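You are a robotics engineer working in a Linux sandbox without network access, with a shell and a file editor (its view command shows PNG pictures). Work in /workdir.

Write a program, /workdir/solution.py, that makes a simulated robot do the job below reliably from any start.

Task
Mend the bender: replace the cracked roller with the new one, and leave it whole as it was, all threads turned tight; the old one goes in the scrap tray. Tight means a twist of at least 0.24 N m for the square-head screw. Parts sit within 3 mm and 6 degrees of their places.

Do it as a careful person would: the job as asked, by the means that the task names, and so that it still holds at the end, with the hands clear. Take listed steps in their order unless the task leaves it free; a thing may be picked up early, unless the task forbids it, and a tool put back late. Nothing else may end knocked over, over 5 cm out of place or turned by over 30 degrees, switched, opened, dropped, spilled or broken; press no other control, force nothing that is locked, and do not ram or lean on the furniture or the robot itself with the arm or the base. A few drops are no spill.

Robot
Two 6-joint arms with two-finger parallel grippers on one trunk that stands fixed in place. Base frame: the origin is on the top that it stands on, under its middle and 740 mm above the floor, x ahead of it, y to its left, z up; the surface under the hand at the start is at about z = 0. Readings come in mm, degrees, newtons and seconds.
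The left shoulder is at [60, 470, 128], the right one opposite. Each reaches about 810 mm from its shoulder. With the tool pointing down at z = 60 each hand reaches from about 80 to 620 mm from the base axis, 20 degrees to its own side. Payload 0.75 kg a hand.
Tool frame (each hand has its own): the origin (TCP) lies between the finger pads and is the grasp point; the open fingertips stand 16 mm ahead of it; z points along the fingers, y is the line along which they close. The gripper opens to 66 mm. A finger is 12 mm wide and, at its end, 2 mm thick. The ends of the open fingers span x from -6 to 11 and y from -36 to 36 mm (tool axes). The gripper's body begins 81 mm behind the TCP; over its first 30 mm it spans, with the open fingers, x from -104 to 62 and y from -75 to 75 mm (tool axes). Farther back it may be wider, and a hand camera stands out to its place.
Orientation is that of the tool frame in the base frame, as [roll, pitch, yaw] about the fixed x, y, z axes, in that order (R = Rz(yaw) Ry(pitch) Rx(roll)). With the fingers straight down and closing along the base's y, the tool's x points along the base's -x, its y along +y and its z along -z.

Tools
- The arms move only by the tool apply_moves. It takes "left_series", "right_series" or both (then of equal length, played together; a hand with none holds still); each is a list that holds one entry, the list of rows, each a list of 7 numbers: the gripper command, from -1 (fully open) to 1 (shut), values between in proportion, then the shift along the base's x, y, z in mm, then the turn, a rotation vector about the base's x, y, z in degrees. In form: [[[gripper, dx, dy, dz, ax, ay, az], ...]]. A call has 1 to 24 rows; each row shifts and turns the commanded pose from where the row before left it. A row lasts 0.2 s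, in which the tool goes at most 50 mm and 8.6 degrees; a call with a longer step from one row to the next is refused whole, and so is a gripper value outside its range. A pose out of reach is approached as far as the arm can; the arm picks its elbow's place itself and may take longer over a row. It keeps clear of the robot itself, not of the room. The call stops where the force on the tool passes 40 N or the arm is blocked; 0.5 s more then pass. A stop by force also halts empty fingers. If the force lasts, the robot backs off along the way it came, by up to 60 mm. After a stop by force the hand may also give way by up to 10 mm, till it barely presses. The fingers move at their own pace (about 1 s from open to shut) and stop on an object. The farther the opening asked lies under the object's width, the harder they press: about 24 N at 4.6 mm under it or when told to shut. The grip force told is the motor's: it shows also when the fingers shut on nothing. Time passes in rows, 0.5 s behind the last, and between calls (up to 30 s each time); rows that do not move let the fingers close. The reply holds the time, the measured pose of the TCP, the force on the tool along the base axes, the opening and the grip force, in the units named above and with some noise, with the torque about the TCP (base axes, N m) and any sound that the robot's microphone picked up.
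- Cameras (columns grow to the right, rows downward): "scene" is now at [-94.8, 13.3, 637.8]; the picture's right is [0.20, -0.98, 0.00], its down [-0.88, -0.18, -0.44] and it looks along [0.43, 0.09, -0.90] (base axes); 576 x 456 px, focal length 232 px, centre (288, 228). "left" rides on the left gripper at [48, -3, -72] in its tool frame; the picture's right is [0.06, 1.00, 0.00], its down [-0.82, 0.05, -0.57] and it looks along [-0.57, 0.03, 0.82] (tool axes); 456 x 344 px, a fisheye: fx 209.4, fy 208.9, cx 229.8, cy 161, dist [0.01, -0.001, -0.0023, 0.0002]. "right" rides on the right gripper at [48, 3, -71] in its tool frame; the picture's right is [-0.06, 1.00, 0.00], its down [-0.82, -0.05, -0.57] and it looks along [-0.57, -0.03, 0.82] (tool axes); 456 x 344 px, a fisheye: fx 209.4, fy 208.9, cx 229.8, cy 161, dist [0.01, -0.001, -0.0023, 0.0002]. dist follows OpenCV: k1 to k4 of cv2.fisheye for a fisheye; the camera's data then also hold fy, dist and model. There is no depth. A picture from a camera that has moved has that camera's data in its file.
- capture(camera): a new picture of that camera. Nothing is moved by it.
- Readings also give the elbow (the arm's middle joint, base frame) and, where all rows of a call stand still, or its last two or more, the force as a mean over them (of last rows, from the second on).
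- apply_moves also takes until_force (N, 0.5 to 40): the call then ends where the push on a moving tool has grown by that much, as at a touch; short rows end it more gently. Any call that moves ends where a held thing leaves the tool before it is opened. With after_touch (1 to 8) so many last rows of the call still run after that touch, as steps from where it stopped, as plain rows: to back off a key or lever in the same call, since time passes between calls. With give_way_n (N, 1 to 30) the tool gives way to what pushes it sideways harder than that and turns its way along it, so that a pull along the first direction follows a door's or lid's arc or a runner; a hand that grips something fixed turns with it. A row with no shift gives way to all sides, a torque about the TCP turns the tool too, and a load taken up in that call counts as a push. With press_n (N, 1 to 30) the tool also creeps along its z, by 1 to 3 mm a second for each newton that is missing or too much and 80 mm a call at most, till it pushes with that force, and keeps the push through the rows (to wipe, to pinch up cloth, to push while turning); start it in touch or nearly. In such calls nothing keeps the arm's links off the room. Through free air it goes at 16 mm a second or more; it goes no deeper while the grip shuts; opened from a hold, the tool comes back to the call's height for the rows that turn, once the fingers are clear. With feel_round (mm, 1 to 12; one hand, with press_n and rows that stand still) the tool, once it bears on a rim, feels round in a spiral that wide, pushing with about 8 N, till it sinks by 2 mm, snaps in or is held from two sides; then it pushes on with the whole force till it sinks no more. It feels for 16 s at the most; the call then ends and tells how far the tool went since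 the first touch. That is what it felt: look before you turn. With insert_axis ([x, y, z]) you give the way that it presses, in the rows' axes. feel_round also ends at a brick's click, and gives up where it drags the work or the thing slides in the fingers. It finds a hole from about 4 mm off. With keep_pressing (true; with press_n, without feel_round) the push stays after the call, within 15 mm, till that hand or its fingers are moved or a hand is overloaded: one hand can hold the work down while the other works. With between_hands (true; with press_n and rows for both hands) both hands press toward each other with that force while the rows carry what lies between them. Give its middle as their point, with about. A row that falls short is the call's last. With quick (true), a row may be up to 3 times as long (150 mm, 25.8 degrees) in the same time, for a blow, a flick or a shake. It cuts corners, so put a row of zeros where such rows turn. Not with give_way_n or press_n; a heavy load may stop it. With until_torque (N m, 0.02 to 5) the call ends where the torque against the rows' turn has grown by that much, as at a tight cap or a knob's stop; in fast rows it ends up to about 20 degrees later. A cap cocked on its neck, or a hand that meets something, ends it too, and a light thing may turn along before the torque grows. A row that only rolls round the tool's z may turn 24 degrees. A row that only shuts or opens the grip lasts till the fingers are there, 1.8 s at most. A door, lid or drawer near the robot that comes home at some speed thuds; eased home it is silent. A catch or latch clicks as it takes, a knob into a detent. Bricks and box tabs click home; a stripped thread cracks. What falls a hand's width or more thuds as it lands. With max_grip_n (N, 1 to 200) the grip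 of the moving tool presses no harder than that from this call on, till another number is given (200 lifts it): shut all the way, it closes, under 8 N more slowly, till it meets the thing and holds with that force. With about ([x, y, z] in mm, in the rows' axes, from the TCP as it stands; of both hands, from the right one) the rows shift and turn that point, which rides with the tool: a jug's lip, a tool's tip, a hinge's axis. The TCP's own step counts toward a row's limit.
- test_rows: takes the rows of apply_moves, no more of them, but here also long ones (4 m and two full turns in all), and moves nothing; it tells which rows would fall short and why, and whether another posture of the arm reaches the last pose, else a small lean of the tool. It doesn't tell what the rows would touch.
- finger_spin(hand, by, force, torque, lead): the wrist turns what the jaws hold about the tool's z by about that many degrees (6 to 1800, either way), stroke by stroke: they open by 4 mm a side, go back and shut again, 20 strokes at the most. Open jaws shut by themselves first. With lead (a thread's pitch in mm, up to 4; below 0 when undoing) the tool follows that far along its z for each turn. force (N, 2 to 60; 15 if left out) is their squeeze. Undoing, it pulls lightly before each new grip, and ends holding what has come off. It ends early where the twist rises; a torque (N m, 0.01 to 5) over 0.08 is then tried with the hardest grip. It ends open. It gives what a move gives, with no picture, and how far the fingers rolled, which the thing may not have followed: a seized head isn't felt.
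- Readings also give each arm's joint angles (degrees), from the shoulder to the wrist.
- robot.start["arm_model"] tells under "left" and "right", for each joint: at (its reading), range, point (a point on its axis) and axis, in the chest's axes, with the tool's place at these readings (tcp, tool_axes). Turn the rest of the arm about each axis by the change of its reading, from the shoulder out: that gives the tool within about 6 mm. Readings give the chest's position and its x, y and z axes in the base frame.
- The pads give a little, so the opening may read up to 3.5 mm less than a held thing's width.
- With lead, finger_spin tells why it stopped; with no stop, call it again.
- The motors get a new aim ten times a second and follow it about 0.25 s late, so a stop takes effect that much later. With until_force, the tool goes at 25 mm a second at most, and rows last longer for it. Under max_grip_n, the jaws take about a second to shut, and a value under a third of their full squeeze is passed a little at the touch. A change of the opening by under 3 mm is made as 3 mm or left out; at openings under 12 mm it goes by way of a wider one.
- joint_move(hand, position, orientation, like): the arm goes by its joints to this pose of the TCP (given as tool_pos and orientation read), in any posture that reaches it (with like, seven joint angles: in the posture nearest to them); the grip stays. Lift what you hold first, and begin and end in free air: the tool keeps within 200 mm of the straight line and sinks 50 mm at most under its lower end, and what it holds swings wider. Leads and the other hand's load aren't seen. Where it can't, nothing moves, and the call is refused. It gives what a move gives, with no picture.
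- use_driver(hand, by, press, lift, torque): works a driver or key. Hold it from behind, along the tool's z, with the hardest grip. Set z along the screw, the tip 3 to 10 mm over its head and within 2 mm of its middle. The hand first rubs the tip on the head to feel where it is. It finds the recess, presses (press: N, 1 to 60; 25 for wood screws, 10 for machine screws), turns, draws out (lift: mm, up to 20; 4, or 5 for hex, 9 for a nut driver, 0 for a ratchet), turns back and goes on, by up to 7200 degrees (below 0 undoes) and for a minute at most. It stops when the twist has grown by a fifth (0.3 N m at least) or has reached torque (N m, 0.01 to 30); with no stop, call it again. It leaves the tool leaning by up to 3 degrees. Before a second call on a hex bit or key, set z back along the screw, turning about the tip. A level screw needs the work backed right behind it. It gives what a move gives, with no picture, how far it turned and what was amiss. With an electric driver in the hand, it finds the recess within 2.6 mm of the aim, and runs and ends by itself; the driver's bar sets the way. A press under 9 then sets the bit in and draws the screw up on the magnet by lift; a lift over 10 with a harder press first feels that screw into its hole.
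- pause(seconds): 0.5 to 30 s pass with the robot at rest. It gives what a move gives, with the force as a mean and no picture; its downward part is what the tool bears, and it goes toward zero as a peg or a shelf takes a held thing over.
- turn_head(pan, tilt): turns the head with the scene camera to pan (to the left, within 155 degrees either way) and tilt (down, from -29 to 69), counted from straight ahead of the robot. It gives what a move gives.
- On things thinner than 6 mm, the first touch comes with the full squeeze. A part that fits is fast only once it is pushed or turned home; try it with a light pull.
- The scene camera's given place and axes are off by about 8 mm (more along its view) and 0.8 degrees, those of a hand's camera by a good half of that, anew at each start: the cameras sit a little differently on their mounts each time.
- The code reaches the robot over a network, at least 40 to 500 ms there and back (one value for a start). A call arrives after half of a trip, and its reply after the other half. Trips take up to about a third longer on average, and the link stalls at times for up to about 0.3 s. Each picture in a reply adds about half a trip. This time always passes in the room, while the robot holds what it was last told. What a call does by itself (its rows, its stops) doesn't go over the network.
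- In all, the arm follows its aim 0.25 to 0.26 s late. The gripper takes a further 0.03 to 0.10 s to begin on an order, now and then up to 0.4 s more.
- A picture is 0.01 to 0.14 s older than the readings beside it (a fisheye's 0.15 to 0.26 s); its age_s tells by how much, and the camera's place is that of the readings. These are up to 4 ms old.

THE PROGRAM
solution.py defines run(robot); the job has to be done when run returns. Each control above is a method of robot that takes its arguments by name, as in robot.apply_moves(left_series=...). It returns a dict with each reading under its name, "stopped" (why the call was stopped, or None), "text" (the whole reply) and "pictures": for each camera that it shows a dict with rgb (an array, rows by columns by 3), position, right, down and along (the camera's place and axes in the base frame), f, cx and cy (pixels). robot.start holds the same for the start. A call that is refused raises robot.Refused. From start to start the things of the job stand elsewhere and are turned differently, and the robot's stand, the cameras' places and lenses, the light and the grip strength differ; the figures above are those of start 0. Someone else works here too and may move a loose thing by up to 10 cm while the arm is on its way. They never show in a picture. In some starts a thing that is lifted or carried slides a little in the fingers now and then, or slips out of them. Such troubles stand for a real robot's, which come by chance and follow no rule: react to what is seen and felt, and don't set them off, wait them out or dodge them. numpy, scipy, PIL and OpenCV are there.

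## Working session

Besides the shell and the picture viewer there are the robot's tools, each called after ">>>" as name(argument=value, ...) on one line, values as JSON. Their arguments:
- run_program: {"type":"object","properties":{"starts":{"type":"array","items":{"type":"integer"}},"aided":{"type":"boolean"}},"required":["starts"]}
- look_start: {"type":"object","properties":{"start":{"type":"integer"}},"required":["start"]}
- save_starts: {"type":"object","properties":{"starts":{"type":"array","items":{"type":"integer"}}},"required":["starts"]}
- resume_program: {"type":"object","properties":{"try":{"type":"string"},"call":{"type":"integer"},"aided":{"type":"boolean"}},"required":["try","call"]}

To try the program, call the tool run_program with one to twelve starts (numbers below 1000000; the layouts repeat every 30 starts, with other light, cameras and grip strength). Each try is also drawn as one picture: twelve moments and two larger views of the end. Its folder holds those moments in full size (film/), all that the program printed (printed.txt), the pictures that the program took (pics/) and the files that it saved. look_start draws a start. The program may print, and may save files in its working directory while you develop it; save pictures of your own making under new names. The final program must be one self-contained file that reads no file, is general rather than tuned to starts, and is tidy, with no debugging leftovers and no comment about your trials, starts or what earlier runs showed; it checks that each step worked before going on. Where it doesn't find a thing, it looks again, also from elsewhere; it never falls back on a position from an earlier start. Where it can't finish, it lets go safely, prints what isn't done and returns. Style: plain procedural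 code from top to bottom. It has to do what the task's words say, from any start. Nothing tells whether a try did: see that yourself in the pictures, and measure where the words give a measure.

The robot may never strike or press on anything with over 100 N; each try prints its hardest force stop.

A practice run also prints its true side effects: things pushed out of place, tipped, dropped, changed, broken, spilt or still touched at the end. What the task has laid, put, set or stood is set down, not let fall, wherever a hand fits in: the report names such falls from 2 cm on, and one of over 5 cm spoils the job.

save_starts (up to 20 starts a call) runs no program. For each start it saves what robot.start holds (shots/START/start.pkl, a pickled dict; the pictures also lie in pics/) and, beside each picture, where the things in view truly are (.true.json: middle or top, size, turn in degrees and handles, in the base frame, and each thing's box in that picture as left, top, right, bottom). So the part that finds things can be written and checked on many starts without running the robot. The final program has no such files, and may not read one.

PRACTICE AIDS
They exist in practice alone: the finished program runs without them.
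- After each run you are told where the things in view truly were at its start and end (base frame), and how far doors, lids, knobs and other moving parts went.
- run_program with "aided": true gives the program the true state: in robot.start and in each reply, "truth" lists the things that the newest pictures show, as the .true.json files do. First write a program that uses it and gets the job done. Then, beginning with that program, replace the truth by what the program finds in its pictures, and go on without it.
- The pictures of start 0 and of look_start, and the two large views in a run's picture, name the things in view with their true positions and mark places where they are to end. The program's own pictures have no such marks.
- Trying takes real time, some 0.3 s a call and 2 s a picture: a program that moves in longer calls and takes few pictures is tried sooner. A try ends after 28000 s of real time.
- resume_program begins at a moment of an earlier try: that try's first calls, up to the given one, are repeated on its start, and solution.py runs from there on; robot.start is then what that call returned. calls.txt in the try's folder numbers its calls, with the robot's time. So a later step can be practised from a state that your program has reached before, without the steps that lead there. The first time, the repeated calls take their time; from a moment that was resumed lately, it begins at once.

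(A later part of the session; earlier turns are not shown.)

```bash
cd /workdir && cat src/c_see.py src/d_find.py
```

```text
# ---------------------------------------------------------------- cameras

def camera_pose(picture):
    pose = frame(picture["position"])
    axes = np.column_stack([picture["right"], picture["down"], picture["along"]])
    pose[:3, :3] = Rotation.from_matrix(axes).as_matrix()
    return pose


def lens_stretch(picture, angle):
    return 1 + sum(k * angle ** (2 * n + 2) for n, k in enumerate(picture["dist"]))


def project(picture, points):
    """The pixels of points given in the camera's axes."""
    x, y, z = np.moveaxis(np.asarray(points, float), -1, 0)
    if picture.get("model") == "fisheye":
        radius = np.hypot(x, y) + 1e-9
        angle = np.arctan2(radius, z)
        scale = angle * lens_stretch(picture, angle) / radius
    else:
        scale = 1 / np.maximum(z, 1e-6)
    return np.stack([picture["cx"] + picture["f"] * scale * x,
                     picture["cy"] + picture.get("fy", picture["f"]) * scale * y], -1)


def pixels_of(picture, camera, points):
    return project(picture, carry(np.linalg.inv(camera), points))


def sample(image, pixels):
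    """The image's values at these pixels; nan outside of it."""
    where = [pixels[..., 1], pixels[..., 0]]
    if image.ndim == 2:
        return map_coordinates(image, where, order=1, cval=np.nan)
    return np.stack([sample(image[..., k], pixels) for k in range(image.shape[2])], -1)


def take_picture(robot, camera):
    picture = dict(robot.capture(camera=camera)["pictures"][camera])
    return dict(picture, rgb=np.asarray(picture["rgb"], np.float32), camera=camera_pose(picture))


def across(picture, pose, points, tangents, normals):
    """The pixels of edge points and, for each, the picture's direction across the edge."""
    pixels = project(picture, carry(pose, points))
    along = unit(project(picture, carry(pose, points + 0.1 * tangents)) - pixels)
    sideways = np.stack([along[:, 1], -along[:, 0]], -1)
    outside = project(picture, carry(pose, points + 0.1 * normals)) - pixels
    return pixels, sideways * np.where((outside * sideways).sum(1) < 0, -1, 1)[:, None]


def profiles(image, pixels, directions, reach):
    """The image along short lines, at quarter pixels; also the distances along them."""
    distances = np.arange(-reach - 3, reach + 3.01, 0.25)
    return distances, sample(image, pixels[:, None] + distances[:, None] * directions[:, None])


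def peaks(distances, strength, weight=None):
    """For each line the distance and (weighted) height of its highest peak; 0 if it has none."""
    inner = np.nan_to_num(strength[:, 12:-12])
    before, middle, after = inner[:, :-2], inner[:, 1:-1], inner[:, 2:]
    height = np.where((middle > before) & (middle >= after), middle, 0)
    height *= 1 if weight is None else weight[:, 13:-13]
    best, lines = height.argmax(1), np.arange(len(inner))
    low, top, high = before[lines, best], middle[lines, best], after[lines, best]
    between = np.clip(0.5 * (low - high) / np.minimum(low - 2 * top + high, -1e-9), -1, 1)
    return distances[13 + best] + 0.25 * between, height[lines, best]


def slope(lines):
    return 4 * gaussian_filter1d(lines, 3, axis=1, order=1, truncate=3)


def fit(misses, values, scale, spread):
    """Robust least squares of misses(values), in pixels; values are expected within spread of 0."""
    values, stiffness = np.array(values, float), 1 / np.square(spread)
    for _ in range(4):
        miss = misses(values)
        jacobian = np.column_stack([(misses(values + 1e-3 * step) - miss) / 1e-3 for step in np.eye(len(values))])
        weighted = jacobian.T / (scale ** 2 + miss ** 2)
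        values -= np.linalg.solve(weighted @ jacobian + np.diag(stiffness), weighted @ miss + stiffness * values)
    return values, misses(values)


# ---------------------------------------------------------------- the hand camera's seat

MOUNTS = {"left": frame((47.5, -2.8, -72.3), (-28.09, -26.44, 83.64)),
          "right": frame((47.5, 2.8, -71.3), (-26.89, -28.53, 90.22))}
FINGER_EDGES = [((19.9, 28.87, -45.65), (7.88, 2.74, 14.44), 0.15, 0.97, (0, 0, 1)),
                ((-5.41, 0.95, 6.67), (-30.3, 7.89, -61.78), 0.04, 0.9, (-1, 0, 0))]


def finger_outline(width):
    """Points on the fingers' outline in the tool's axes, with its tangents and outward normals."""
    points, tangents, normals = [], [], []
    for side in ([1, -1, 1], [1, 1, 1]):
        for start, end, first, last, normal in FINGER_EDGES:
            run = np.subtract(end, start)
            for part in np.linspace(first, last, 20):
                points.append((start + run * part + [0, width / 2, 0]) * side)
                tangents.append(unit(run * side))
                normals.append(np.add(normal, (1, 0, 0) if normal[2] else (0, -1, 0)) * side)
    return np.array(points), np.array(tangents), np.array(normals, float)


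def seat_camera(name, views):
    """The hand camera's pose on its tool, from (picture, opening) pairs that show the bare fingers."""
    def tool_in_camera(values):
        return np.linalg.inv(moved(MOUNTS[name], values[:3], values[3:]))

    values = np.zeros(6)
    for reach in (22, 14, 8, 4, 2, 2):
        found = []
        for picture, width in views:
            points, tangents, normals = finger_outline(width)
            pixels, directions = across(picture, tool_in_camera(values), points, tangents, normals)
            rgb = picture["rgb"]
            image = np.log(rgb.max(2) + 40) if reach > 3 else rgb.mean(2) / 100
            distances, lines = profiles(image, pixels, directions, reach)
            distance, height = peaks(distances, slope(lines))
            good = height > 0.05
            found.append((picture, points[good], (pixels + distance[:, None] * directions)[good], directions[good]))

        def misses(values):
            return np.concatenate([((project(picture, carry(tool_in_camera(values), points)) - pixels) * directions).sum(1)
                                   for picture, points, pixels, directions in found])

        values, miss = fit(misses, values, reach / 5, [4, 3, 5, 0.3, 0.3, 0.3])
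    share = (np.abs(miss) < 0.5).sum() / (80 * len(views))
    return np.linalg.inv(tool_in_camera(values)) if share > 0.6 else None


# ---------------------------------------------------------------- the bender's plate as a landmark

PLATE = (-64.8, 64.8, -180.0, 80.0)         # from the post: least and greatest x and y
PLATE_TOP = 12.0
LABEL = (-58.7, -42.1, -133.8, -47.6)
BOLTS = [(50.6, -166.7), (-50.6, -166.7), (50.6, 67.0), (-50.6, 25.6)]


def rectangle_edges(box, height, spacing):
    """Points round a level rectangle, and the outward normals there."""
    x0, x1, y0, y1 = box
    xs, ys = np.arange(x0 + 3, x1 - 2, spacing), np.arange(y0 + 3, y1 - 2, spacing)
    edges = [((x, y, height), (0, sign, 0)) for y, sign in ((y0, -1), (y1, 1)) for x in xs]
    edges += [((x, y, height), (sign, 0, 0)) for x, sign in ((x0, -1), (x1, 1)) for y in ys]
    return np.array(edges, float).transpose(1, 0, 2)


def plate_marks(eye):
    """What shows of the plate from this place: points, normals out of the blue, and which are thin lines."""
    rim, rim_normals = rectangle_edges(PLATE, PLATE_TOP, 6.0)
    rim[((eye - rim) * rim_normals).sum(1) > 0, 2] = 0.0
    label, label_normals = rectangle_edges(LABEL, PLATE_TOP, 5.0)
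    points, normals = [rim, label], [rim_normals, -label_normals]
    around = outward(np.arange(0.0, 360, 45))
    for x, y in BOLTS:
        points.append(6 * around + (x, y, PLATE_TOP + 1))
        normals.append(-around)
    edge_count = sum(map(len, points))
    for step in range(12):
        ray, side = outward(90.0 - 15 * step), outward(180.0 - 15 * step)
        radii = np.arange(48.5 if step % 3 else 42.5, 55, 3.0)
        points.append(radii[:, None] * ray + PLATE_TOP * UP)
        normals.append(np.tile(side, (len(radii), 1)))
    points, normals = np.vstack(points), np.vstack(normals)
    return points, normals, np.arange(len(points)) >= edge_count


def blueness(rgb):
    return (rgb[..., 2] - rgb[..., 0]) / (rgb[..., 2] + rgb[..., 0] + 20)


def fit_plate(picture, camera, reaches):
    """Refine a camera pose (plate axes) on the plate's marks; returns it and how many marks agree."""
    points, normals, thin = plate_marks(camera[:3, 3])
    tangents, values = np.cross(normals, UP), np.zeros(6)

    def plate_in_camera(values):
        return np.linalg.inv(camera @ frame((0, 0, 100)) @ frame(values[:3], values[3:]) @ frame((0, 0, -100)))

    for reach in reaches:
        pixels, directions = across(picture, plate_in_camera(values), points, tangents, normals)
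        distances, lines = profiles(picture["rgb"], pixels, directions, reach)
        red, blue = lines[..., 0], blueness(lines) > 0.12
        level = gaussian_filter1d(red, 8, axis=1, truncate=1.5) + 30
        edges = slope(red) * np.roll(blue, 10, 1)
        ridges = -4 * np.gradient(slope(red), axis=1) * np.roll(blue, 12, 1) * np.roll(blue, -12, 1)
        distance, height = peaks(distances, np.where(thin[:, None], ridges, edges) / level)
        good = height > 0.04
        if good.sum() < 20:
            return camera, 0
        seen = (pixels + distance[:, None] * directions)[good]

        def misses(values):
            return ((project(picture, carry(plate_in_camera(values), points[good])) - seen) * directions[good]).sum(1)

        values, miss = fit(misses, values, reach / 5, [10, 10, 10, 4, 4, 4])
    return np.linalg.inv(plate_in_camera(values)), int((np.abs(miss) < 0.6).sum())


def find_camera(picture, guess, search):
    """The camera's pose in the plate's axes, from a guess that is good to a few pixels or, with search, rough."""
    starts = [guess]
    if search:
        starts += [guess @ frame(turn=(a, b, c)) for a in (-6, 0, 6) for b in (-6, 0, 6) for c in (-4, 4)]
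    camera = max((fit_plate(picture, start, (14, 8, 4) if search else (8, 4)) for start in starts), key=lambda f: f[1])[0]
    return fit_plate(picture, camera, (3, 2, 2))




# ---------------------------------------------------------------- searching a picture

PLATE_PATTERN = [("blue", PLATE, 2), ("blue", (-90, 90, -205, 105), -1), ("red", (-30, 30, -230, -150), 2),
                 ("yellow", (-35, 35, -35, 35), 2)]
TRAY_PATTERN = [("red", (-75, 75, -60, 60), 2), ("red", (-100, 100, -85, 85), -1), ("wood", (-75, 75, -60, 60), -1)]
RUST_PATTERN = [("rust", (-21, 21, -21, 21), 1.5), ("rust", (-36, 36, -36, 36), -0.5)]
DISC_PATTERN = [("yellow", (-19, 19, -19, 19), 1)]
KEY_PATTERN = [("yellow", (-43, 43, -15, 15), 1.5), ("yellow", (-58, 58, -30, 30), -0.5)]
LEVER_PATTERN = [("red", (-10, 10, -210, -136), 2), ("red", (-24, 24, -230, -115), -1), ("steel", (-10, 10, -134, -20), 0.2),
                 ("wood", (-10, 10, -210, 20), -0.3), ("blue", (-10, 10, -210, 20), -0.3), ("yellow", (-16, 16, -14, 26), 0.6)]
SCENE_PATTERNS = {"bench": (PLATE_PATTERN, 12, range(0, 360, 3), 0.5), "tray": (TRAY_PATTERN, 22, range(0, 180, 5), 0.45),
                  "key": (KEY_PATTERN, 108, range(0, 180, 15), 0.42), "old": (RUST_PATTERN, 24, [0], 0.35),
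                  "lever": (LEVER_PATTERN, 44, range(0, 360, 3), 0.4)}


def ramp(values, low, high):
    return np.clip((values - low) / (high - low), 0, 1)


def tints(rgb):
    """How much each pixel looks like each of the materials, from 0 to 1."""
    logs = np.log(rgb + 10)
    warm, sunny = logs[..., 0] - logs[..., 1], logs[..., 1] - logs[..., 2]
    red, yellow = ramp(warm - sunny, 0.3, 0.55), ramp(sunny - warm, 0.25, 0.45)
    shares = {"red": red, "yellow": yellow, "blue": ramp(-warm - sunny, 0.15, 0.3),
              "steel": ramp(np.abs(warm + sunny), 0.28, 0.12), "rust": ramp(warm, 0.3, 0.45) * (1 - red) * (1 - yellow),
              "wood": ramp(warm + sunny, 0.15, 0.3) * ramp(warm, 0.4, 0.3) * (1 - yellow)}
    return {name: np.nan_to_num(share).astype(np.float32) for name, share in shares.items()}


def plan_view(picture, middle, half, step):
    """The picture as seen from above on the level plane through middle: the grid's points and their colours."""
    axis = step * np.arange(-(half // step), half // step + 1)
    grid = np.stack(np.meshgrid(axis, axis, 0.0, indexing="ij"), -1)[:, :, 0] + middle
    return grid, sample(picture["rgb"], pixels_of(picture, picture["camera"], grid))


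def shifted(image, offset):
    """The image's values so many cells farther on."""
    return cv2.warpAffine(image, np.float32([[1, 0, -offset[1]], [0, 1, -offset[0]]]), image.shape[::-1])


def best_match(picture, middle, half, step, pattern, headings):
    """Where a pattern of coloured boxes fits best: its pose at z = 0, and its score by the first box's area."""
    shares = tints(plan_view(picture, middle, half, step)[1])
    centre, options = half // step, []
    for heading in headings:
        turn, score = cv2.getRotationMatrix2D((centre, centre), -heading, 1.0), 0.0
        for tint, (x0, x1, y0, y1), weight in pattern:
            size = (int((y1 - y0) / step) | 1, int((x1 - x0) / step) | 1)
            means = cv2.blur(cv2.warpAffine(shares[tint], turn, shares[tint].shape), size)
            score += weight * (x1 - x0) * (y1 - y0) * shifted(means, np.array([x0 + x1, y0 + y1]) / 2 / step)
        place = step * (np.array(np.unravel_index(score.argmax(), score.shape)) - centre)
        options.append((frame((*middle[:2], 0), (0, 0, heading)) @ frame((*place, 0)), score.max()))
    pose, score = max(options, key=lambda option: option[1])
    return pose, score / np.diff(pattern[0][1])[[0, 2]].prod()


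def best_ring(picture, middle, half, step, tint):
    """Where a roller's face of this tint fits best on the level plane through middle, and its score."""
    grid, rgb = plan_view(picture, middle, half, step)
    share, (along_x, along_y) = tints(rgb)[tint], np.gradient(np.log(rgb + 20), axis=(0, 1))
    rays, edges, face = outward(np.arange(0.0, 360, 15)), 0.0, 0.0
    for ray in rays:
        edge = np.nan_to_num(ramp(np.linalg.norm(along_x * ray[0] + along_y * ray[1], axis=-1), 0, 0.16)).astype(np.float32)
        edges += sum(weight * shifted(edge, radius * ray / step) for radius, weight in ((25, 0.6), (11, 0.4), (18, -0.7)))
        face += shifted(share, 18 * ray / step)
    score = edges * face / len(rays) ** 2
    return grid.reshape(-1, 3)[score.argmax()], score.max()


# ---------------------------------------------------------------- fitting a part's outline

FINGER_SHAPE = [(-35.7, 8.8, -55.1), (-5.4, 0.9, 6.7), (0, 0, 16), (9, 0, 16), (19.9, 28.9, -45.6)]


def blank_fingers(picture, mount, width):
    """Blank out what the fingers hide and what lies outside the lens's circle."""
    hidden = np.zeros(picture["rgb"].shape[:2], np.uint8)
    for side in (-1, 1):
        outline = np.array(FINGER_SHAPE) + (0, width / 2, 0)
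        corners = pixels_of(picture, mount, outline * (1, side, 1))
        border = [(corners[-1, 0] + side * 300, corners[-1, 1] - 40), (corners[0, 0] + side * 300, 500), (corners[0, 0], 500)]
        cv2.fillPoly(hidden, [np.vstack([corners, border]).round().astype(np.int32)], 1)
    rows, columns = np.indices(hidden.shape)
    hidden[np.hypot(columns - hidden.shape[1] / 2, rows - hidden.shape[0] / 2) > 222] = 1
    return np.where(hidden[..., None], np.nan, picture["rgb"])


def circle_edges(radius, height, angles, middle=(0, 0)):
    """Points on a level circle and their outward normals; a radius below 0 makes it a hole."""
    normals = outward(np.array(angles, float))
    return radius * normals + (*middle, height), normals


def drop_to_foot(points, normals, eye, foot):
    """Turn a top's rim into the outline of the upright body: where the side shows, its foot is the edge."""
    points[((eye - points) * normals).sum(1) > 0, 2] = foot
    return points, normals


def roller_outline(tint):
    return lambda eye: [(*circle_edges(25, 21.3, range(0, 360, 6)), tint), (*circle_edges(-11.3, 21.7, range(0, 360, 12)), tint)]


def disc_edges(eye, middle):
    points, normals = drop_to_foot(*circle_edges(19, 53.2, range(0, 360, 5), middle), eye, 46.8)
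    clear = (unit(eye - points) * normals).sum(1) < 0.35        # the near side mirrors the dark lever
    return points[clear], normals[clear], "yellow"


def lever_outline(disc):
    """The lever's edges, with those of the disc that lies on its eye at this offset (or None)."""
    def sides(ys, height):
        return np.array([[(10.8 * side, y, height), (side, 0, 0)] for side in (-1, 1) for y in ys], float).transpose(1, 0, 2)

    def edges(eye):
        collar = np.array([[(x, -133.8, 40 + np.sqrt(110 - x * x)), (0, 1, 0)] for x in range(-8, 9)]).transpose(1, 0, 2)
        parts = [(*sides(range(-131, -26, 3), 44.8), "steel"), (*sides(range(-198, -138, 5), 40), "red"), (*collar, "red")]
        return parts if disc is None else parts + [disc_edges(eye, disc)]
    return edges


def find_edges(picture, pose, outline, reach):
    """The outline's points that show an edge nearby, those edges' pixels and directions, and how many points are in view."""
    in_camera = np.linalg.inv(picture["camera"]) @ pose
    parts = outline(np.linalg.inv(in_camera)[:3, 3])
    points, normals = (np.vstack([part[k] for part in parts]) for k in (0, 1))
    materials = np.concatenate([[part[2]] * len(part[0]) for part in parts])
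    pixels, directions = across(picture, in_camera, points, np.cross(normals, UP), normals)
    distances, lines = profiles(picture["rgb"], pixels, directions, reach)
    share = sum(shares * (materials == name)[:, None] for name, shares in tints(lines).items())
    level = gaussian_filter1d(np.nan_to_num(lines.mean(-1), nan=100), 6, axis=1) + 30
    strength = np.linalg.norm(slope(lines), axis=-1) / level
    distance, height = peaks(distances, strength, np.roll(share, 8, 1) * (1 - 0.6 * np.roll(share, -8, 1)))
    good, in_view = height > 0.04, np.isfinite(strength[:, len(distances) // 2])
    return points[good], (pixels + distance[:, None] * directions)[good], directions[good], in_view.sum()


def fit_outline(pictures, guess, outline, pivot, spread):
    """Refine a part's pose on its edges; returns it and the share of the edges in view that agree.

    The spread tells how far it may shift and turn about the pivot, in its own axes."""
    def pose_for(values):
        return guess @ frame(pivot + values[:3], values[3:]) @ frame(np.negative(pivot))

    def misses(values):
        pose = pose_for(values)
        return np.concatenate([((pixels_of(picture, picture["camera"], carry(pose, points)) - pixels) * directions).sum(1)
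                               for picture, (points, pixels, directions, _) in zip(pictures, found)])

    values = np.zeros(6)
    for reach in (10, 7, 5, 3, 2, 2):
        found = [find_edges(picture, pose_for(values), outline, reach) for picture in pictures]
        values, miss = fit(misses, values, max(reach / 4, 0.6), spread)
    return pose_for(values), (np.abs(miss) < 0.9).sum() / max(30, sum(edges[3] for edges in found))
```

```bash
cd /workdir && cat src/e_room.py src/f_look.py; cat dev/lib.py dev/hooks.py dev/drive.py dev/lg.sh dev/sub.py
```

```text
# ---------------------------------------------------------------- room for the hands

def block(pose, half_x, half_y, radius, top):
    """Something that stands on the table: a rounded rectangle and its height."""
    return frame(pose[:3, 3] * (1, 1, 0), (0, 0, heading_of(pose))), np.array([half_x, half_y]), radius, top


def obstacles(shop, without=()):
    bench, lever = shop.bench, shop.lever
    things = {
        "pole": [block(frame(), 0, 0, 22, 900), block(frame(), 0, 0, 50, 25)],
        "plate": [block(bench @ frame((0, -50, 0)), 65, 130, 0, PLATE_TOP - 5), block(bench @ frame((0, -120, 0)), 25, 7, 0, 34),
                  block(bench @ frame((-46, 62, 0)), 8, 18, 0, 42)],
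        "post": [block(bench, 0, 0, 10, POST_TOP)],
        "lever": [block(lever @ frame((0, -106, 0)), 0, 106, 11, 51), block(lever, 0, 0, 22, 56), block(lever, 0, 0, 12, 76)],
        "tray": [block(shop.tray @ frame((x, y, 0)), 73 * (x == 0), 58 * (y == 0), 3, 35)
                 for x, y in ((73, 0), (-73, 0), (0, 58), (0, -58))],
        "key": [] if shop.key is None else [block(shop.key, 0, 0, 40, 28), block(shop.key, 32, 0, 16, 118)]}
    things.update({age: [block(pose, 0, 0, 25, pose[2, 3] + 22)] for age, pose in shop.rollers.items()})
    return [part for name, parts in things.items() if name not in without for part in parts]


def hand_points(width):
    """Points on the outside of the fingers, the rail and both cameras, in the tool's axes."""
    fingers = [(x, side * (width / 2 + y), z) for side in (-1, 1)
               for xs, ys, z in (((-2, 8), (2,), TIP), ((-13, 14), (4, 16), -15), ((-25, 20), (8, 30), -45))
               for x in xs for y in ys]
    rail = [(x, y, -81) for x in (-28, 28) for y in range(-75, 76, 25)]
    cameras = [(x, y, -81) for x in (-104, -78, -52) for y in (-25, 0, 25)] + [(62, 0, -60), (48, -14, -60), (48, 14, -60)]
    return np.array(fingers + rail + cameras, float)


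def gaps_to(points, thing):
    pose, half, radius, _ = thing
    return np.linalg.norm(np.maximum(np.abs(carry(np.linalg.inv(pose), points)[..., :2]) - half, 0), axis=-1) - radius


def elbow_room(points, things):
    """The least sideways gap between these points and the things that reach up to them."""
    return min(np.where(points[:, 2] < thing[3] + 5, gaps_to(points, thing), 99).min() for thing in things)


def best_pose(shop, arms, poses, things):
    """Of these tool poses the one with the most room, and the arm for it; None if there is no room."""
    options = []
    for arm in arms:
        for pose in poses:
            joints = posture(arm, pose)
            if joints is not None and posture(arm, lifted(pose, 110 - pose[2, 3])) is not None:
                points = carry(pose, hand_points(OPENING))
                room = elbow_room(points, things)
                far_out = max(0.0, points[:, 0].max() - shop.bench[0, 3] - 130)
                if room > 2:
                    options.append((min(room, 25) - 0.02 * abs(joints[5]) - 0.1 * far_out + 0.1 * min(joints[2], 60), arm, pose))
    return max(options, key=lambda option: option[0])[1:] if options else None


def rises_needed(poses, points, things):
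    """How far each tool pose has to be raised for these points to pass over the things."""
    placed = np.einsum("nij,mj->nmi", poses[:, :3, :3], points) + poses[:, None, :3, 3]
    rises = np.zeros(len(poses))
    for thing in things:
        rises = np.maximum(rises, np.where(gaps_to(placed, thing) < 20, thing[3] + 13 - placed[..., 2], 0).max(1))
    return np.maximum(rises, PLATE_TOP + 8 - placed[..., 2].min(1))


def low_way(arm, end, points, things):
    """Tool poses to just over the end, round the tall things and close over the low ones."""
    start = tool_pose(arm)
    count = 4 + int(max(level_gap(start, end) / 16, abs(sweep_turn(arm, start, end)) / 6))
    poses = sweep(arm, start, end, np.zeros((count, 3)))
    first, last = start[:3, 3].copy(), end[:3, 3].copy()
    first[2] = last[2] = min(first[2], last[2])
    parts, options = np.linspace(0, 1, count)[:, None], []
    for bow in [(x, y, 0) for x in range(-160, 161, 40) for y in range(-160, 161, 40)]:
        poses[:, :3, 3] = first + (last - first) * parts + np.sin(np.pi * parts) * bow
        rises = maximum_filter1d(rises_needed(poses, points, things), 3)
        rises = (rises - 14.0 * np.abs(np.arange(count) - np.arange(count)[:, None])).max(1)
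        places = poses[:, :3, 3] + rises[:, None] * UP
        lengths = np.linalg.norm(np.diff(places, axis=0), axis=1)
        reach = np.linalg.norm((places - arm.points[1])[:, :2], axis=1) + 0.4 * np.maximum(places[:, 2] - 110, 0)
        strays = (reach > max(565, reach[0], reach[-1])) | (reach < 190) | (places[:, 0] > max(400, first[0], last[0]))
        options.append((lengths @ (1 + rises[1:] / 25) + 1e4 * strays.sum(), places))
    poses[:, :3, 3] = min(options, key=lambda option: option[0])[1]
    return list(poses)


# ---------------------------------------------------------------- looking for the things

PARKED = {"left": pointing_down((230, 400, 230), 180), "right": pointing_down((230, -400, 230), 180)}
HEAD_VIEWS = [(0, 66), (35, 62), (-35, 62), (0, 52)]
TINTS = {"old": "rust", "new": "steel"}


def park(arm):
    if level_gap(tool_pose(arm), PARKED[arm.name]) > 20:
        travel(arm, PARKED[arm.name])


def use(shop, arm):
    """Send the other arm out of the way."""
    for other in shop.arms:
        if other is not arm:
            park(other)
    return arm


def nearest_arm(shop, pose):
    return min(shop.arms, key=lambda arm: np.linalg.norm((arm.points[1] - pose[:3, 3])[:2]))


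def spot(picture, name):
    """The rough pose of a thing anywhere on the table; None if the picture does not show it."""
    if name == "new":
        place, score = best_ring(picture, (220, 0, 22), 520, 2, "steel")
        return frame(place * (1, 1, 0)) if score > 0.35 else None
    pattern, height, headings, least = SCENE_PATTERNS[name]
    pose, score = best_match(picture, (220, 0, height), 540, 3, pattern, headings)
    if name == "bench":
        pose = best_match(picture, carry(pose, height * UP), 220, 1, pattern, heading_of(pose) + np.arange(-4, 4.1, 0.5))[0]
    return pose if score > least else None


def spot_from_head(shop, name, needed=True):
    """Find a thing with the scene camera, turning the head if it does not show."""
    for view in HEAD_VIEWS:
        if view != shop.head:
            shop.robot.turn_head(pan=view[0], tilt=view[1])
            shop.robot.pause(seconds=0.5)
            shop.head = view
        picture = take_picture(shop.robot, "scene")
        picture["camera"] = moved(picture["camera"], shop.scene_error)
        pose = spot(picture, name)
        note('spot', name, None if pose is None else pose[:3, 3], None if pose is None else round(heading_of(pose), 1))
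        if pose is not None:
            return pose
    if needed:
        raise Trouble(f"the scene camera does not find it ({name})")
    return None


def look(shop, arm):
    """A picture of the hand's camera. Over the plate it also teaches the arm its joints' offsets."""
    for _ in range(3):
        before = arm.read
        rest(arm)
        if np.linalg.norm((arm.read - before)[:3, 3]) < 1.0:
            break
    picture = take_picture(shop.robot, arm.name)
    picture["rgb"] = blank_fingers(picture, arm.mount, arm.width)
    tool = np.linalg.inv(shop.bench) @ tool_pose(arm)
    count = 0
    if abs(tool[0, 3]) < 85 and -195 < tool[1, 3] < 95:
        for search in (False, True) if arm.taught else (True,):
            camera, count = find_camera(picture, tool @ arm.mount, search)
            joints = inverse(arm, shop.bench @ camera @ np.linalg.inv(arm.mount), arm.joints + arm.offset)
            if count >= (50 if arm.taught else 100) and joints is not None:
                arm.offset, arm.taught = joints - arm.joints, True
                break
    picture["camera"] = tool_pose(arm) @ arm.mount
    note_look(shop, arm, count, tool)
    return picture


def look_from(shop, arm, pose):
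    travel(arm, within_reach(arm, pose))
    return look(shop, arm)


def see_roller(picture, age, near, half, heights, tilt):
    """The roller's pose, if it lies near this one at one of these heights above it; else None."""
    place, score = max((best_ring(picture, near[:3, 3] + (22 + height) * UP, half, 1, TINTS[age]) for height in heights),
                       key=lambda ring: ring[1])
    guess = near.copy()
    guess[:3, 3] = place - 22 * near[:3, 2]
    pose, share = fit_outline([picture], guess, roller_outline(TINTS[age]), 22 * UP, (8, 8, 6, tilt, tilt, 0.01))
    note_part(age, pose, score, share)
    return pose if score > 0.2 and share > 0.5 else None


def see_tray(picture, near):
    pose, score = best_match(picture, carry(near, 33 * UP), 220, 2, TRAY_PATTERN, heading_of(near) + np.arange(-40, 41, 5))
    note('see tray', pose[:3, 3], score)
    if score < 0.3:
        raise Trouble("the scrap tray does not show under the hand")
    return pose


def see_disc(picture, lever):
    """The disc's offset from the middle of the lever's eye; None if it does not lie there."""
    place, score = best_match(picture, carry(lever, 53 * UP), 44, 1, DISC_PATTERN, [0])
    guess = moved(lever, (place[:3, 3] - carry(lever, 53 * UP)) * (1, 1, 0))
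    pose, share = fit_outline([picture], guess, lambda eye: [disc_edges(eye, (0, 0))], 53 * UP, (8, 8, 0.01, 0.01, 0.01, 0.01))
    note_part('disc', pose, score, share)
    return (np.linalg.inv(lever) @ pose)[:2, 3] if score > 0.3 and share > 0.4 else None


def see_lever(pictures, guess, disc, spread):
    pose, share = fit_outline(pictures, guess, lever_outline(disc), np.array([0, -64, 40]), spread)
    note_part('lever', pose, 0, share)
    return pose if share > 0.5 else None
import glob as _g
for _f in sorted(_g.glob('/workdir/src/[a-y]_*.py')): exec(compile(open(_f).read(),_f,'exec'))
import pickle, json, time, os, sys
from PIL import Image
np.set_printoptions(linewidth=200,suppress=True,precision=2)
def start_of(i):
    s=pickle.load(open(f'/workdir/shots/{i}/start.pkl','rb'))
    for p in s['pictures'].values(): p['rgb']=p['rgb'].astype(np.float32)
    return s
def truth_of(i): return {t['name']:t for t in json.load(open(f'/workdir/shots/{i}/pics/000_scene.true.json'))['things']}
def loadpic(path):
    p=json.load(open(path.replace('.png','.json'))); p['rgb']=np.array(Image.open(path).convert('RGB')).astype(np.float32); return p
# dev logging: wraps the robot, keeps truth and per-picture data
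import inspect
TRUTH={}; META=[]; CALLS=[0]; NOW=[0]
def note(*a):
    o=[]
    for x in a:
        if isinstance(x,SimpleNamespace):
            T=tool_pose(x); o.append(f"[{x.name} {T[:3,3].round(1)} z{(T[:2,2]*57.3).round(1)} h{heading_of(T):.0f} F{x.force.round(0)} M{x.torque[2]:.2f} w{x.width}]")
        elif isinstance(x,dict): o.append(f"{x.get('centre')} yaw {x.get('yaw')} tilt {x.get('tilt')}")
        elif isinstance(x,np.ndarray): o.append(str(x.round(1)))
        else: o.append(str(x))
    print(f'#{CALLS[0]} {NOW[0]:.0f}s',*o,file=LOG,flush=True)
LOG=open('log.txt','a')
class Spy:
    def __init__(s,r): s.r=r; s.start=r.start; s.Refused=r.Refused
    def __getattr__(s,n):
        f=getattr(s.r,n)
        def g(**k):
            out=f(**k); CALLS[0]+=1; NOW[0]=out.get('time_s',NOW[0])
            for t in out.get('truth',[]) or []: TRUTH[t['name']]=t
            if n=='capture':
                META.append(dict(call=CALLS[0],name=k['camera'],pic={a:(np.array(b,np.uint8) if a=='rgb' else b) for a,b in out['pictures'][k['camera']].items()},truth={t['name']:t for t in out.get('truth',[]) or []},stack=[x.function for x in inspect.stack()[1:8]]))
            if out.get('stopped'): note('STOP',n,out['stopped'])
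            for l in out.get('text','').split('\n'):
                if any(w in l.lower() for w in ('sound','heard','short','reach')): note('TEXT',l[:200])
            return out
        return g
def dump():
    pickle.dump(META,open('meta.pkl','wb'))
def snapshot(shop,tag):
    d=dict(vars(shop)); d.pop('robot'); d['arms']=[{k:v for k,v in vars(a).items() if k!='robot'} for a in shop.arms]
    pickle.dump((d,CALLS[0],dict(TRUTH)),open(f'snap_{tag}.pkl','wb')); note('SNAP',tag)
def revive(robot,path):
    d,CALLS[0],t=pickle.load(open(path,'rb')); TRUTH.update(t)
    d['arms']=[SimpleNamespace(robot=robot,**a) for a in d['arms']]
    return SimpleNamespace(robot=robot,**d)
exec(open('/workdir/dev/lib.py').read())
exec(open('/workdir/dev/hooks.py').read())
import traceback
def note_look(shop,arm,count,before):
    META[-1].update(camera=tool_pose(arm)@arm.mount,tool=tool_pose(arm),n=count,bench=shop.bench,width=arm.width)
    jump=((np.linalg.inv(shop.bench)@tool_pose(arm))-before)[:3,3]
    if count and (count<60 or np.abs(jump).max()>3): note('look n',count,'jump',jump)
    BENCH[0]=shop.bench
BENCH=[None]; TB=[None]; SL=open('settle.txt','a')
def note_settle(arm,e,sense,pose): print(f'#{CALLS[0]}',arm.name,'e',e.round(2),'sense',sense,'sag',arm.sag.round(2),'xyz',(tool_pose(arm)-pose)[:3,3].round(1),'h',round(heading_of(pose)),'z',round(pose[2,3]),arm.load,file=SL,flush=True)
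def note_part(name,pose,score,share):
    t=TRUTH.get({'old':'cracked roller','new':'new roller','disc':'cover disc','lever':'bending lever'}[name]); e=''
    if t:
        if TB[0] is None: TB[0]=frame(np.array(TRUTH['bending lever']['centre'])*[1,1,0]+[0,95,0])
        P=TB[0]@np.linalg.inv(BENCH[0])@pose
        if name=='lever':
            T=frame(t['centre'],(0,0,t['yaw']+90))@frame((0,95.25,-32)); T[2,3]=TRUTH['cover disc']['centre'][2]-50.5
            e=f"err {(carry(P,(0,0,32))-T[:3,3]-(0,0,32)).round(1)} yaw {wrap(heading_of(P)-heading_of(T)):.1f} tilt {tilt_of(P):.1f}/{t['tilt']}"
        else: e=f"err {(carry(P,(0,0,50.5 if name=='disc' else 11))-t['centre']).round(1)} tilt {tilt_of(P):.1f}/{t['tilt']}"
        if name=='disc': s=TRUTH['square-head screw']; e+=f" screw {np.array(s['centre'])-t['centre']} {s['tilt']}"
    note(' see',name,(np.linalg.inv(BENCH[0])@pose)[:3,3],f'{score:.2f} {share:.2f}',e)
def note_trouble(e): note('TROUBLE',e,[f'{f.name}:{f.lineno}' for f in traceback.extract_tb(e.__traceback__)][1:])
def drive(robot,resume=None,first=0,until=99,hook=None):
    robot=Spy(robot)
    for t in robot.start.get('truth',[]) or []: TRUTH[t['name']]=t
    try:
        if resume: shop=revive(robot,f'/workdir/runs/{resume}/snap_{first}.pkl'); TB[0]=shop.TB
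        else: shop = SimpleNamespace(robot=robot, arms=[make_arm(robot, "left"), make_arm(robot, "right")], head=None, scene_error=np.zeros(3), undone=0.0, loose={"new"})
        if TB[0] is None and 'bending lever' in TRUTH: TB[0]=frame(np.array(TRUTH['bending lever']['centre'])*[1,1,0]+[0,95,0])
        shop.TB=TB[0]
        if hook: hook(shop)
        for k,(what,step,n) in enumerate(STEPS):
            if k<first or k>=until: continue
            snapshot(shop,k)
            if not keep_trying(shop,step,n): print('NOT DONE',what); note('NOT DONE',what); break
        for arm in shop.arms:
            with suppress(Trouble,robot.Refused): park(arm)
        note('END')
    finally: dump()
#!/bin/bash
# usage: lg.sh run  -> compact log
grep -v " spot \| undo \|lever match\|seat True" /workdir/runs/$1/log.txt | sed 's/stopped in row/row/; s/; the commanded.*//' | cut -c1-${2:-150}
def sub(f,a,b):
    f='/workdir/'+f; s=open(f).read(); assert s.count(a)==1,(f,a,s.count(a)); open(f,'w').write(s.replace(a,b))
```

```bash
cd /workdir && sed -n '/SNAP 5/,$p' runs/027_start11/log.txt | cut -c1-200 | head -70; cat dev/t_lev.py; cat dev/data.py; cat dev/show.py
```

```text
#176 280s SNAP 5
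#182 288s look n 145 jump [ 3.1 -0.   0.6]
#182 288s lever match 1.2869214856946791
#182 288s  see lever [ 69.  -11.6  -0.1] 0.00 0.93 err [0.9 1.1 1.4] yaw 0.3 tilt 0.1/1
#187 296s  see lever [ 69.3 -12.5  -2.4] 0.00 0.86 err [ 1.2  0.4 -0.9] yaw 0.2 tilt 0.5/1
#187 296s  see lever [ 69.3 -11.9  -0.3] 0.00 0.88 err [1.1 0.8 1.2] yaw 0.3 tilt 0.0/1
#187 296s  see disc [ 68.6 -12.4  -0.3] 0.57 0.73 err [ 0.6 -0.4  1.2] tilt 0.0/1 screw [0. 0. 4.] 1
#197 309s  see lever [67.  -9.2 21.1] 0.00 0.70 err [ 2.3 -0.   1.6] yaw -0.5 tilt 1.4/1
#200 312s  see lever [-1.  -1.5 21.4] 0.00 0.73 err [-0.   0.7  1.9] yaw -0.2 tilt 1.0/1
#203 316s  see lever [ 0.8  0.5 19.5] 0.00 0.71 err [-0.1  1.   2. ] yaw -0.1 tilt 0.4/2
#203 316s hover [ 0.8  1.6 -1.5] [ 0.4  0.2 -0.1]
#206 319s  see lever [-0.  -1.1 21.1] 0.00 0.69 err [0.  0.6 1.6] yaw -0.1 tilt 0.2/2
#206 319s hover [0.  0.2 0.1] [ 0.1  0.1 -0.1]
#215 333s lever match 1.4097151472761824
#215 333s  see lever [ 2.3 -0.6 -0. ] 0.00 0.93 err [ 2.3  0.1 -9.5] yaw -1.4 tilt 0.0/4
#220 341s  see lever [1.  1.7 6. ] 0.00 0.93 err [ 0.9  0.5 -3.6] yaw -0.6 tilt 3.5/4
#220 341s  see lever [ 1.9 -0.5  0.3] 0.00 0.85 err [ 1.9  0.1 -9.2] yaw -1.2 tilt 0.2/4
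#220 341s  see disc [1.9 4.9 0.3] 0.60 0.71 err [ 1.9  6.7 -9.2] tilt 0.2/4 screw [ 0. -1.  4.] 4
#220 341s SNAP 6
#224 348s look n 160 jump [-4.8  3.2 -1.6]
#224 348s  see disc [ 2.7 -3.8  0. ] 0.23 0.31 err [ 2.7 -1.8 -9.5] tilt 0.0/4 screw [ 0. -1.  4.] 4
#224 348s TROUBLE the disc does not show on the lever ['run_screw_in:194', 'centre_disc:160']
#228 352s  see disc [ 1.1 -3.7  0. ] 0.16 0.28 err [ 1.1 -1.7 -9.5] tilt 0.0/4 screw [ 0. -1.  4.] 4
#228 352s TROUBLE the disc does not show on the lever ['run_screw_in:194', 'centre_disc:160']
#232 356s  see disc [ 2.9 -5.1  0. ] 0.24 0.40 err [ 2.9 -3.1 -9.5] tilt 0.0/4 screw [ 0. -1.  4.] 4
#232 356s TROUBLE the disc does not show on the lever ['run_screw_in:194', 'centre_disc:160']
#236 360s  see disc [ 3.  -5.1 -0. ] 0.23 0.42 err [ 3.  -3.1 -9.5] tilt 0.0/4 screw [ 0. -1.  4.] 4
#236 360s TROUBLE the disc does not show on the lever ['run_screw_in:194', 'centre_disc:160']
#240 363s  see disc [ 1.3 -3.5  0. ] 0.24 0.31 err [ 1.3 -1.5 -9.5] tilt 0.0/4 screw [ 0. -1.  4.] 4
#240 363s TROUBLE the disc does not show on the lever ['run_screw_in:194', 'centre_disc:160']
#240 363s NOT DONE run the screw in
#242 367s END
exec(open('/workdir/dev/data.py').read())
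def note_part(name,pose,score,share): S[name]=(score,share)
def note(*a): pass
S={}
def pairs(pats):
    last=None; TB=None; run=None
    for m in records(pats):
        if m['run']!=run:
            run=m['run']; TB=None
        if TB is None and 'bending lever' in m['truth']: TB=frame(np.array(m['truth']['bending lever']['centre'])*[1,1,0]+[0,95,0])
        m['TB']=TB
        if 'find_lever' in m['stack'][:4] and m['name']!='scene':
            if last is not None and m['call']-last['call']<7 and 'bending lever' in m['truth']: yield last,m; last=None
            else: last=m
def truth_lever(m):
    t=m['truth']['bending lever']; T=frame(t['centre'],(0,0,t['yaw']+90))@frame((0,95.25,-32)); T[2,3]=-1.5 if t['tilt'] else 0
    return m['bench']@np.linalg.inv(m['TB'])@T
def evaluate(P,spread=(6,6,6,4,0.1,3),show=True):
    R=[]
    for a,b in P:
        T=truth_lever(b); pics=[a['p'],b['p']]
        guess,score=best_match(pics[0],carry(T,(0,-95,46))+(3,2,0),230,2,LEVER_PATTERN,range(0,360,2))
        l1,s1=fit_outline(pics[:1],guess,lever_outline(None),np.array([0,-64,40]),(6,6,.5,.3,.1,3))
        l2,s2=fit_outline(pics,l1,lever_outline(None),np.array([0,-64,40]),spread)
        d=see_disc(pics[0],l2); td=(b['bench']@np.linalg.inv(b['TB'])@frame(b['truth']['cover disc']['centre']))[:3,3]
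        de=np.full(2,np.nan) if d is None else (carry(l2,(*d,50.5))-td)[:2]
        dt=(np.linalg.inv(T)@frame(td))[:2,3]
        row=np.r_[(l1-T)[:3,3],s1,(carry(l2,(0,0,40))-carry(T,(0,0,40))),wrap(heading_of(l2)-heading_of(T)),s2,de,np.full(2,np.nan) if d is None else d,dt]; R.append(row)
        if show: print(a['run'],a['call'],row[:4].round(2),row[4:9].round(2),'disc err',row[9:11].round(1),'off',row[11:13].round(1),dt.round(1))
    R=np.array(R); print('mean',np.nanmean(R,0)[:11]); print('std ',np.nanstd(R,0)[:11]); print('min ',np.nanmin(R,0)[:11]); print('max ',np.nanmax(R,0)[:11])
if __name__=='__main__':
    P=list(pairs(sys.argv[1:])); evaluate(P)
exec(open('/workdir/dev/lib.py').read())
import glob
def records(pats):
    for pat in pats:
      for f in sorted(glob.glob(f'/workdir/runs/{pat}/meta.pkl')):
        for m in pickle.load(open(f,'rb')):
            m['run']=f.split('/')[-2]
            p=dict(m['pic']); p['rgb']=p['rgb'].astype(np.float32); p['camera']=m.get('camera',camera_pose(p))
            if m['name']!='scene':
                if 'tool' not in m: continue
                m['raw']=p['rgb']; p['rgb']=blank_fingers(p,np.linalg.inv(m['tool'])@m['camera'],m['width'])
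            m['p']=p; yield m
def t_roller(m,age):
    t=m['truth'].get('cracked roller' if age=='old' else 'new roller')
    return None if t is None else frame(np.array(t['centre'])-[0,0,11])
def t_lever(m):
    t=m['truth']['bending lever']; return frame(t['centre'],(0,0,t['yaw']+90))@frame((0,95.25,-32))
def draw(m,pose,outline,scale=3,half=90,centre=None):
    p=m['p']; pts=np.vstack([a[0] for a in outline((np.linalg.inv(pose)@p['camera'])[:3,3])]); px=pixels_of(p,p['camera'],carry(pose,pts))
    im=np.where(np.isnan(p['rgb']),m.get('raw',p['rgb'])*0.5+[40,0,40],p['rgb']); im=(255*(im/255)**0.7).astype(np.uint8); im=cv2.resize(im,None,fx=scale,fy=scale,interpolation=cv2.INTER_CUBIC)
    for x,y in (px+0.5)*scale-0.5:
        if abs(x)<5000 and abs(y)<5000: cv2.circle(im,(int(round(x)),int(round(y))),1,(0,255,0),-1)
    if half:
        c=((px.mean(0) if centre is None else pixels_of(p,p['camera'],carry(pose,centre)))*scale); im=cv2.getRectSubPix(im,(int(2*half*scale),int(2*half*scale)),(float(round(c[0]))+.5,float(round(c[1]))+.5))
    cv2.putText(im,f"{m['run']} {m['call']}",(4,14),0,.45,(255,255,0),1); return im
def sheet(ims,cols,out='/workdir/pics/v1.png'):
    h=max(i.shape[0] for i in ims); w=max(i.shape[1] for i in ims); S=np.zeros((h*((len(ims)+cols-1)//cols),w*cols,3),np.uint8)
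    for k,i in enumerate(ims): S[k//cols*h:k//cols*h+i.shape[0],k%cols*w:k%cols*w+i.shape[1]]=i
    Image.fromarray(S).save(out)

def t_lever3(m):
    tr=m['truth']; tl=tr['bending lever']['tilt']; d=tr['cover disc']['centre'][2]-tr['bending lever']['centre'][2]-19
    pitch=np.degrees((d+.7)/95) if tl else 0
    return frame(tr['bending lever']['centre'],(0,0,tr['bending lever']['yaw']+90))@frame(turn=(pitch,0,0))@frame((0,95.25,-32))
# usage: show.py out cols scale run:call ...
import sys,pickle,numpy as np,cv2
from PIL import Image
out,cols,scale=sys.argv[1],int(sys.argv[2]),float(sys.argv[3]); ims=[]; C={}
for a in sys.argv[4:]:
    r,cs=a.split(':')
    M=C.setdefault(r,pickle.load(open(f'/workdir/runs/{r}/meta.pkl','rb')))
    for c in cs.split(','):
        m=[m for m in M if m['call']==int(c)][0]
        im=cv2.resize(m['pic']['rgb'],None,fx=scale,fy=scale,interpolation=cv2.INTER_CUBIC); cv2.putText(im,f'{r} {c}',(4,14),0,.45,(255,255,0),1); ims.append(im)
h=max(i.shape[0] for i in ims); w=max(i.shape[1] for i in ims); S=np.zeros((h*((len(ims)+cols-1)//cols),w*cols,3),np.uint8)
for k,i in enumerate(ims): S[k//cols*h:k//cols*h+i.shape[0],k%cols*w:k%cols*w+i.shape[1]]=i
Image.fromarray(S).save(out)
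```

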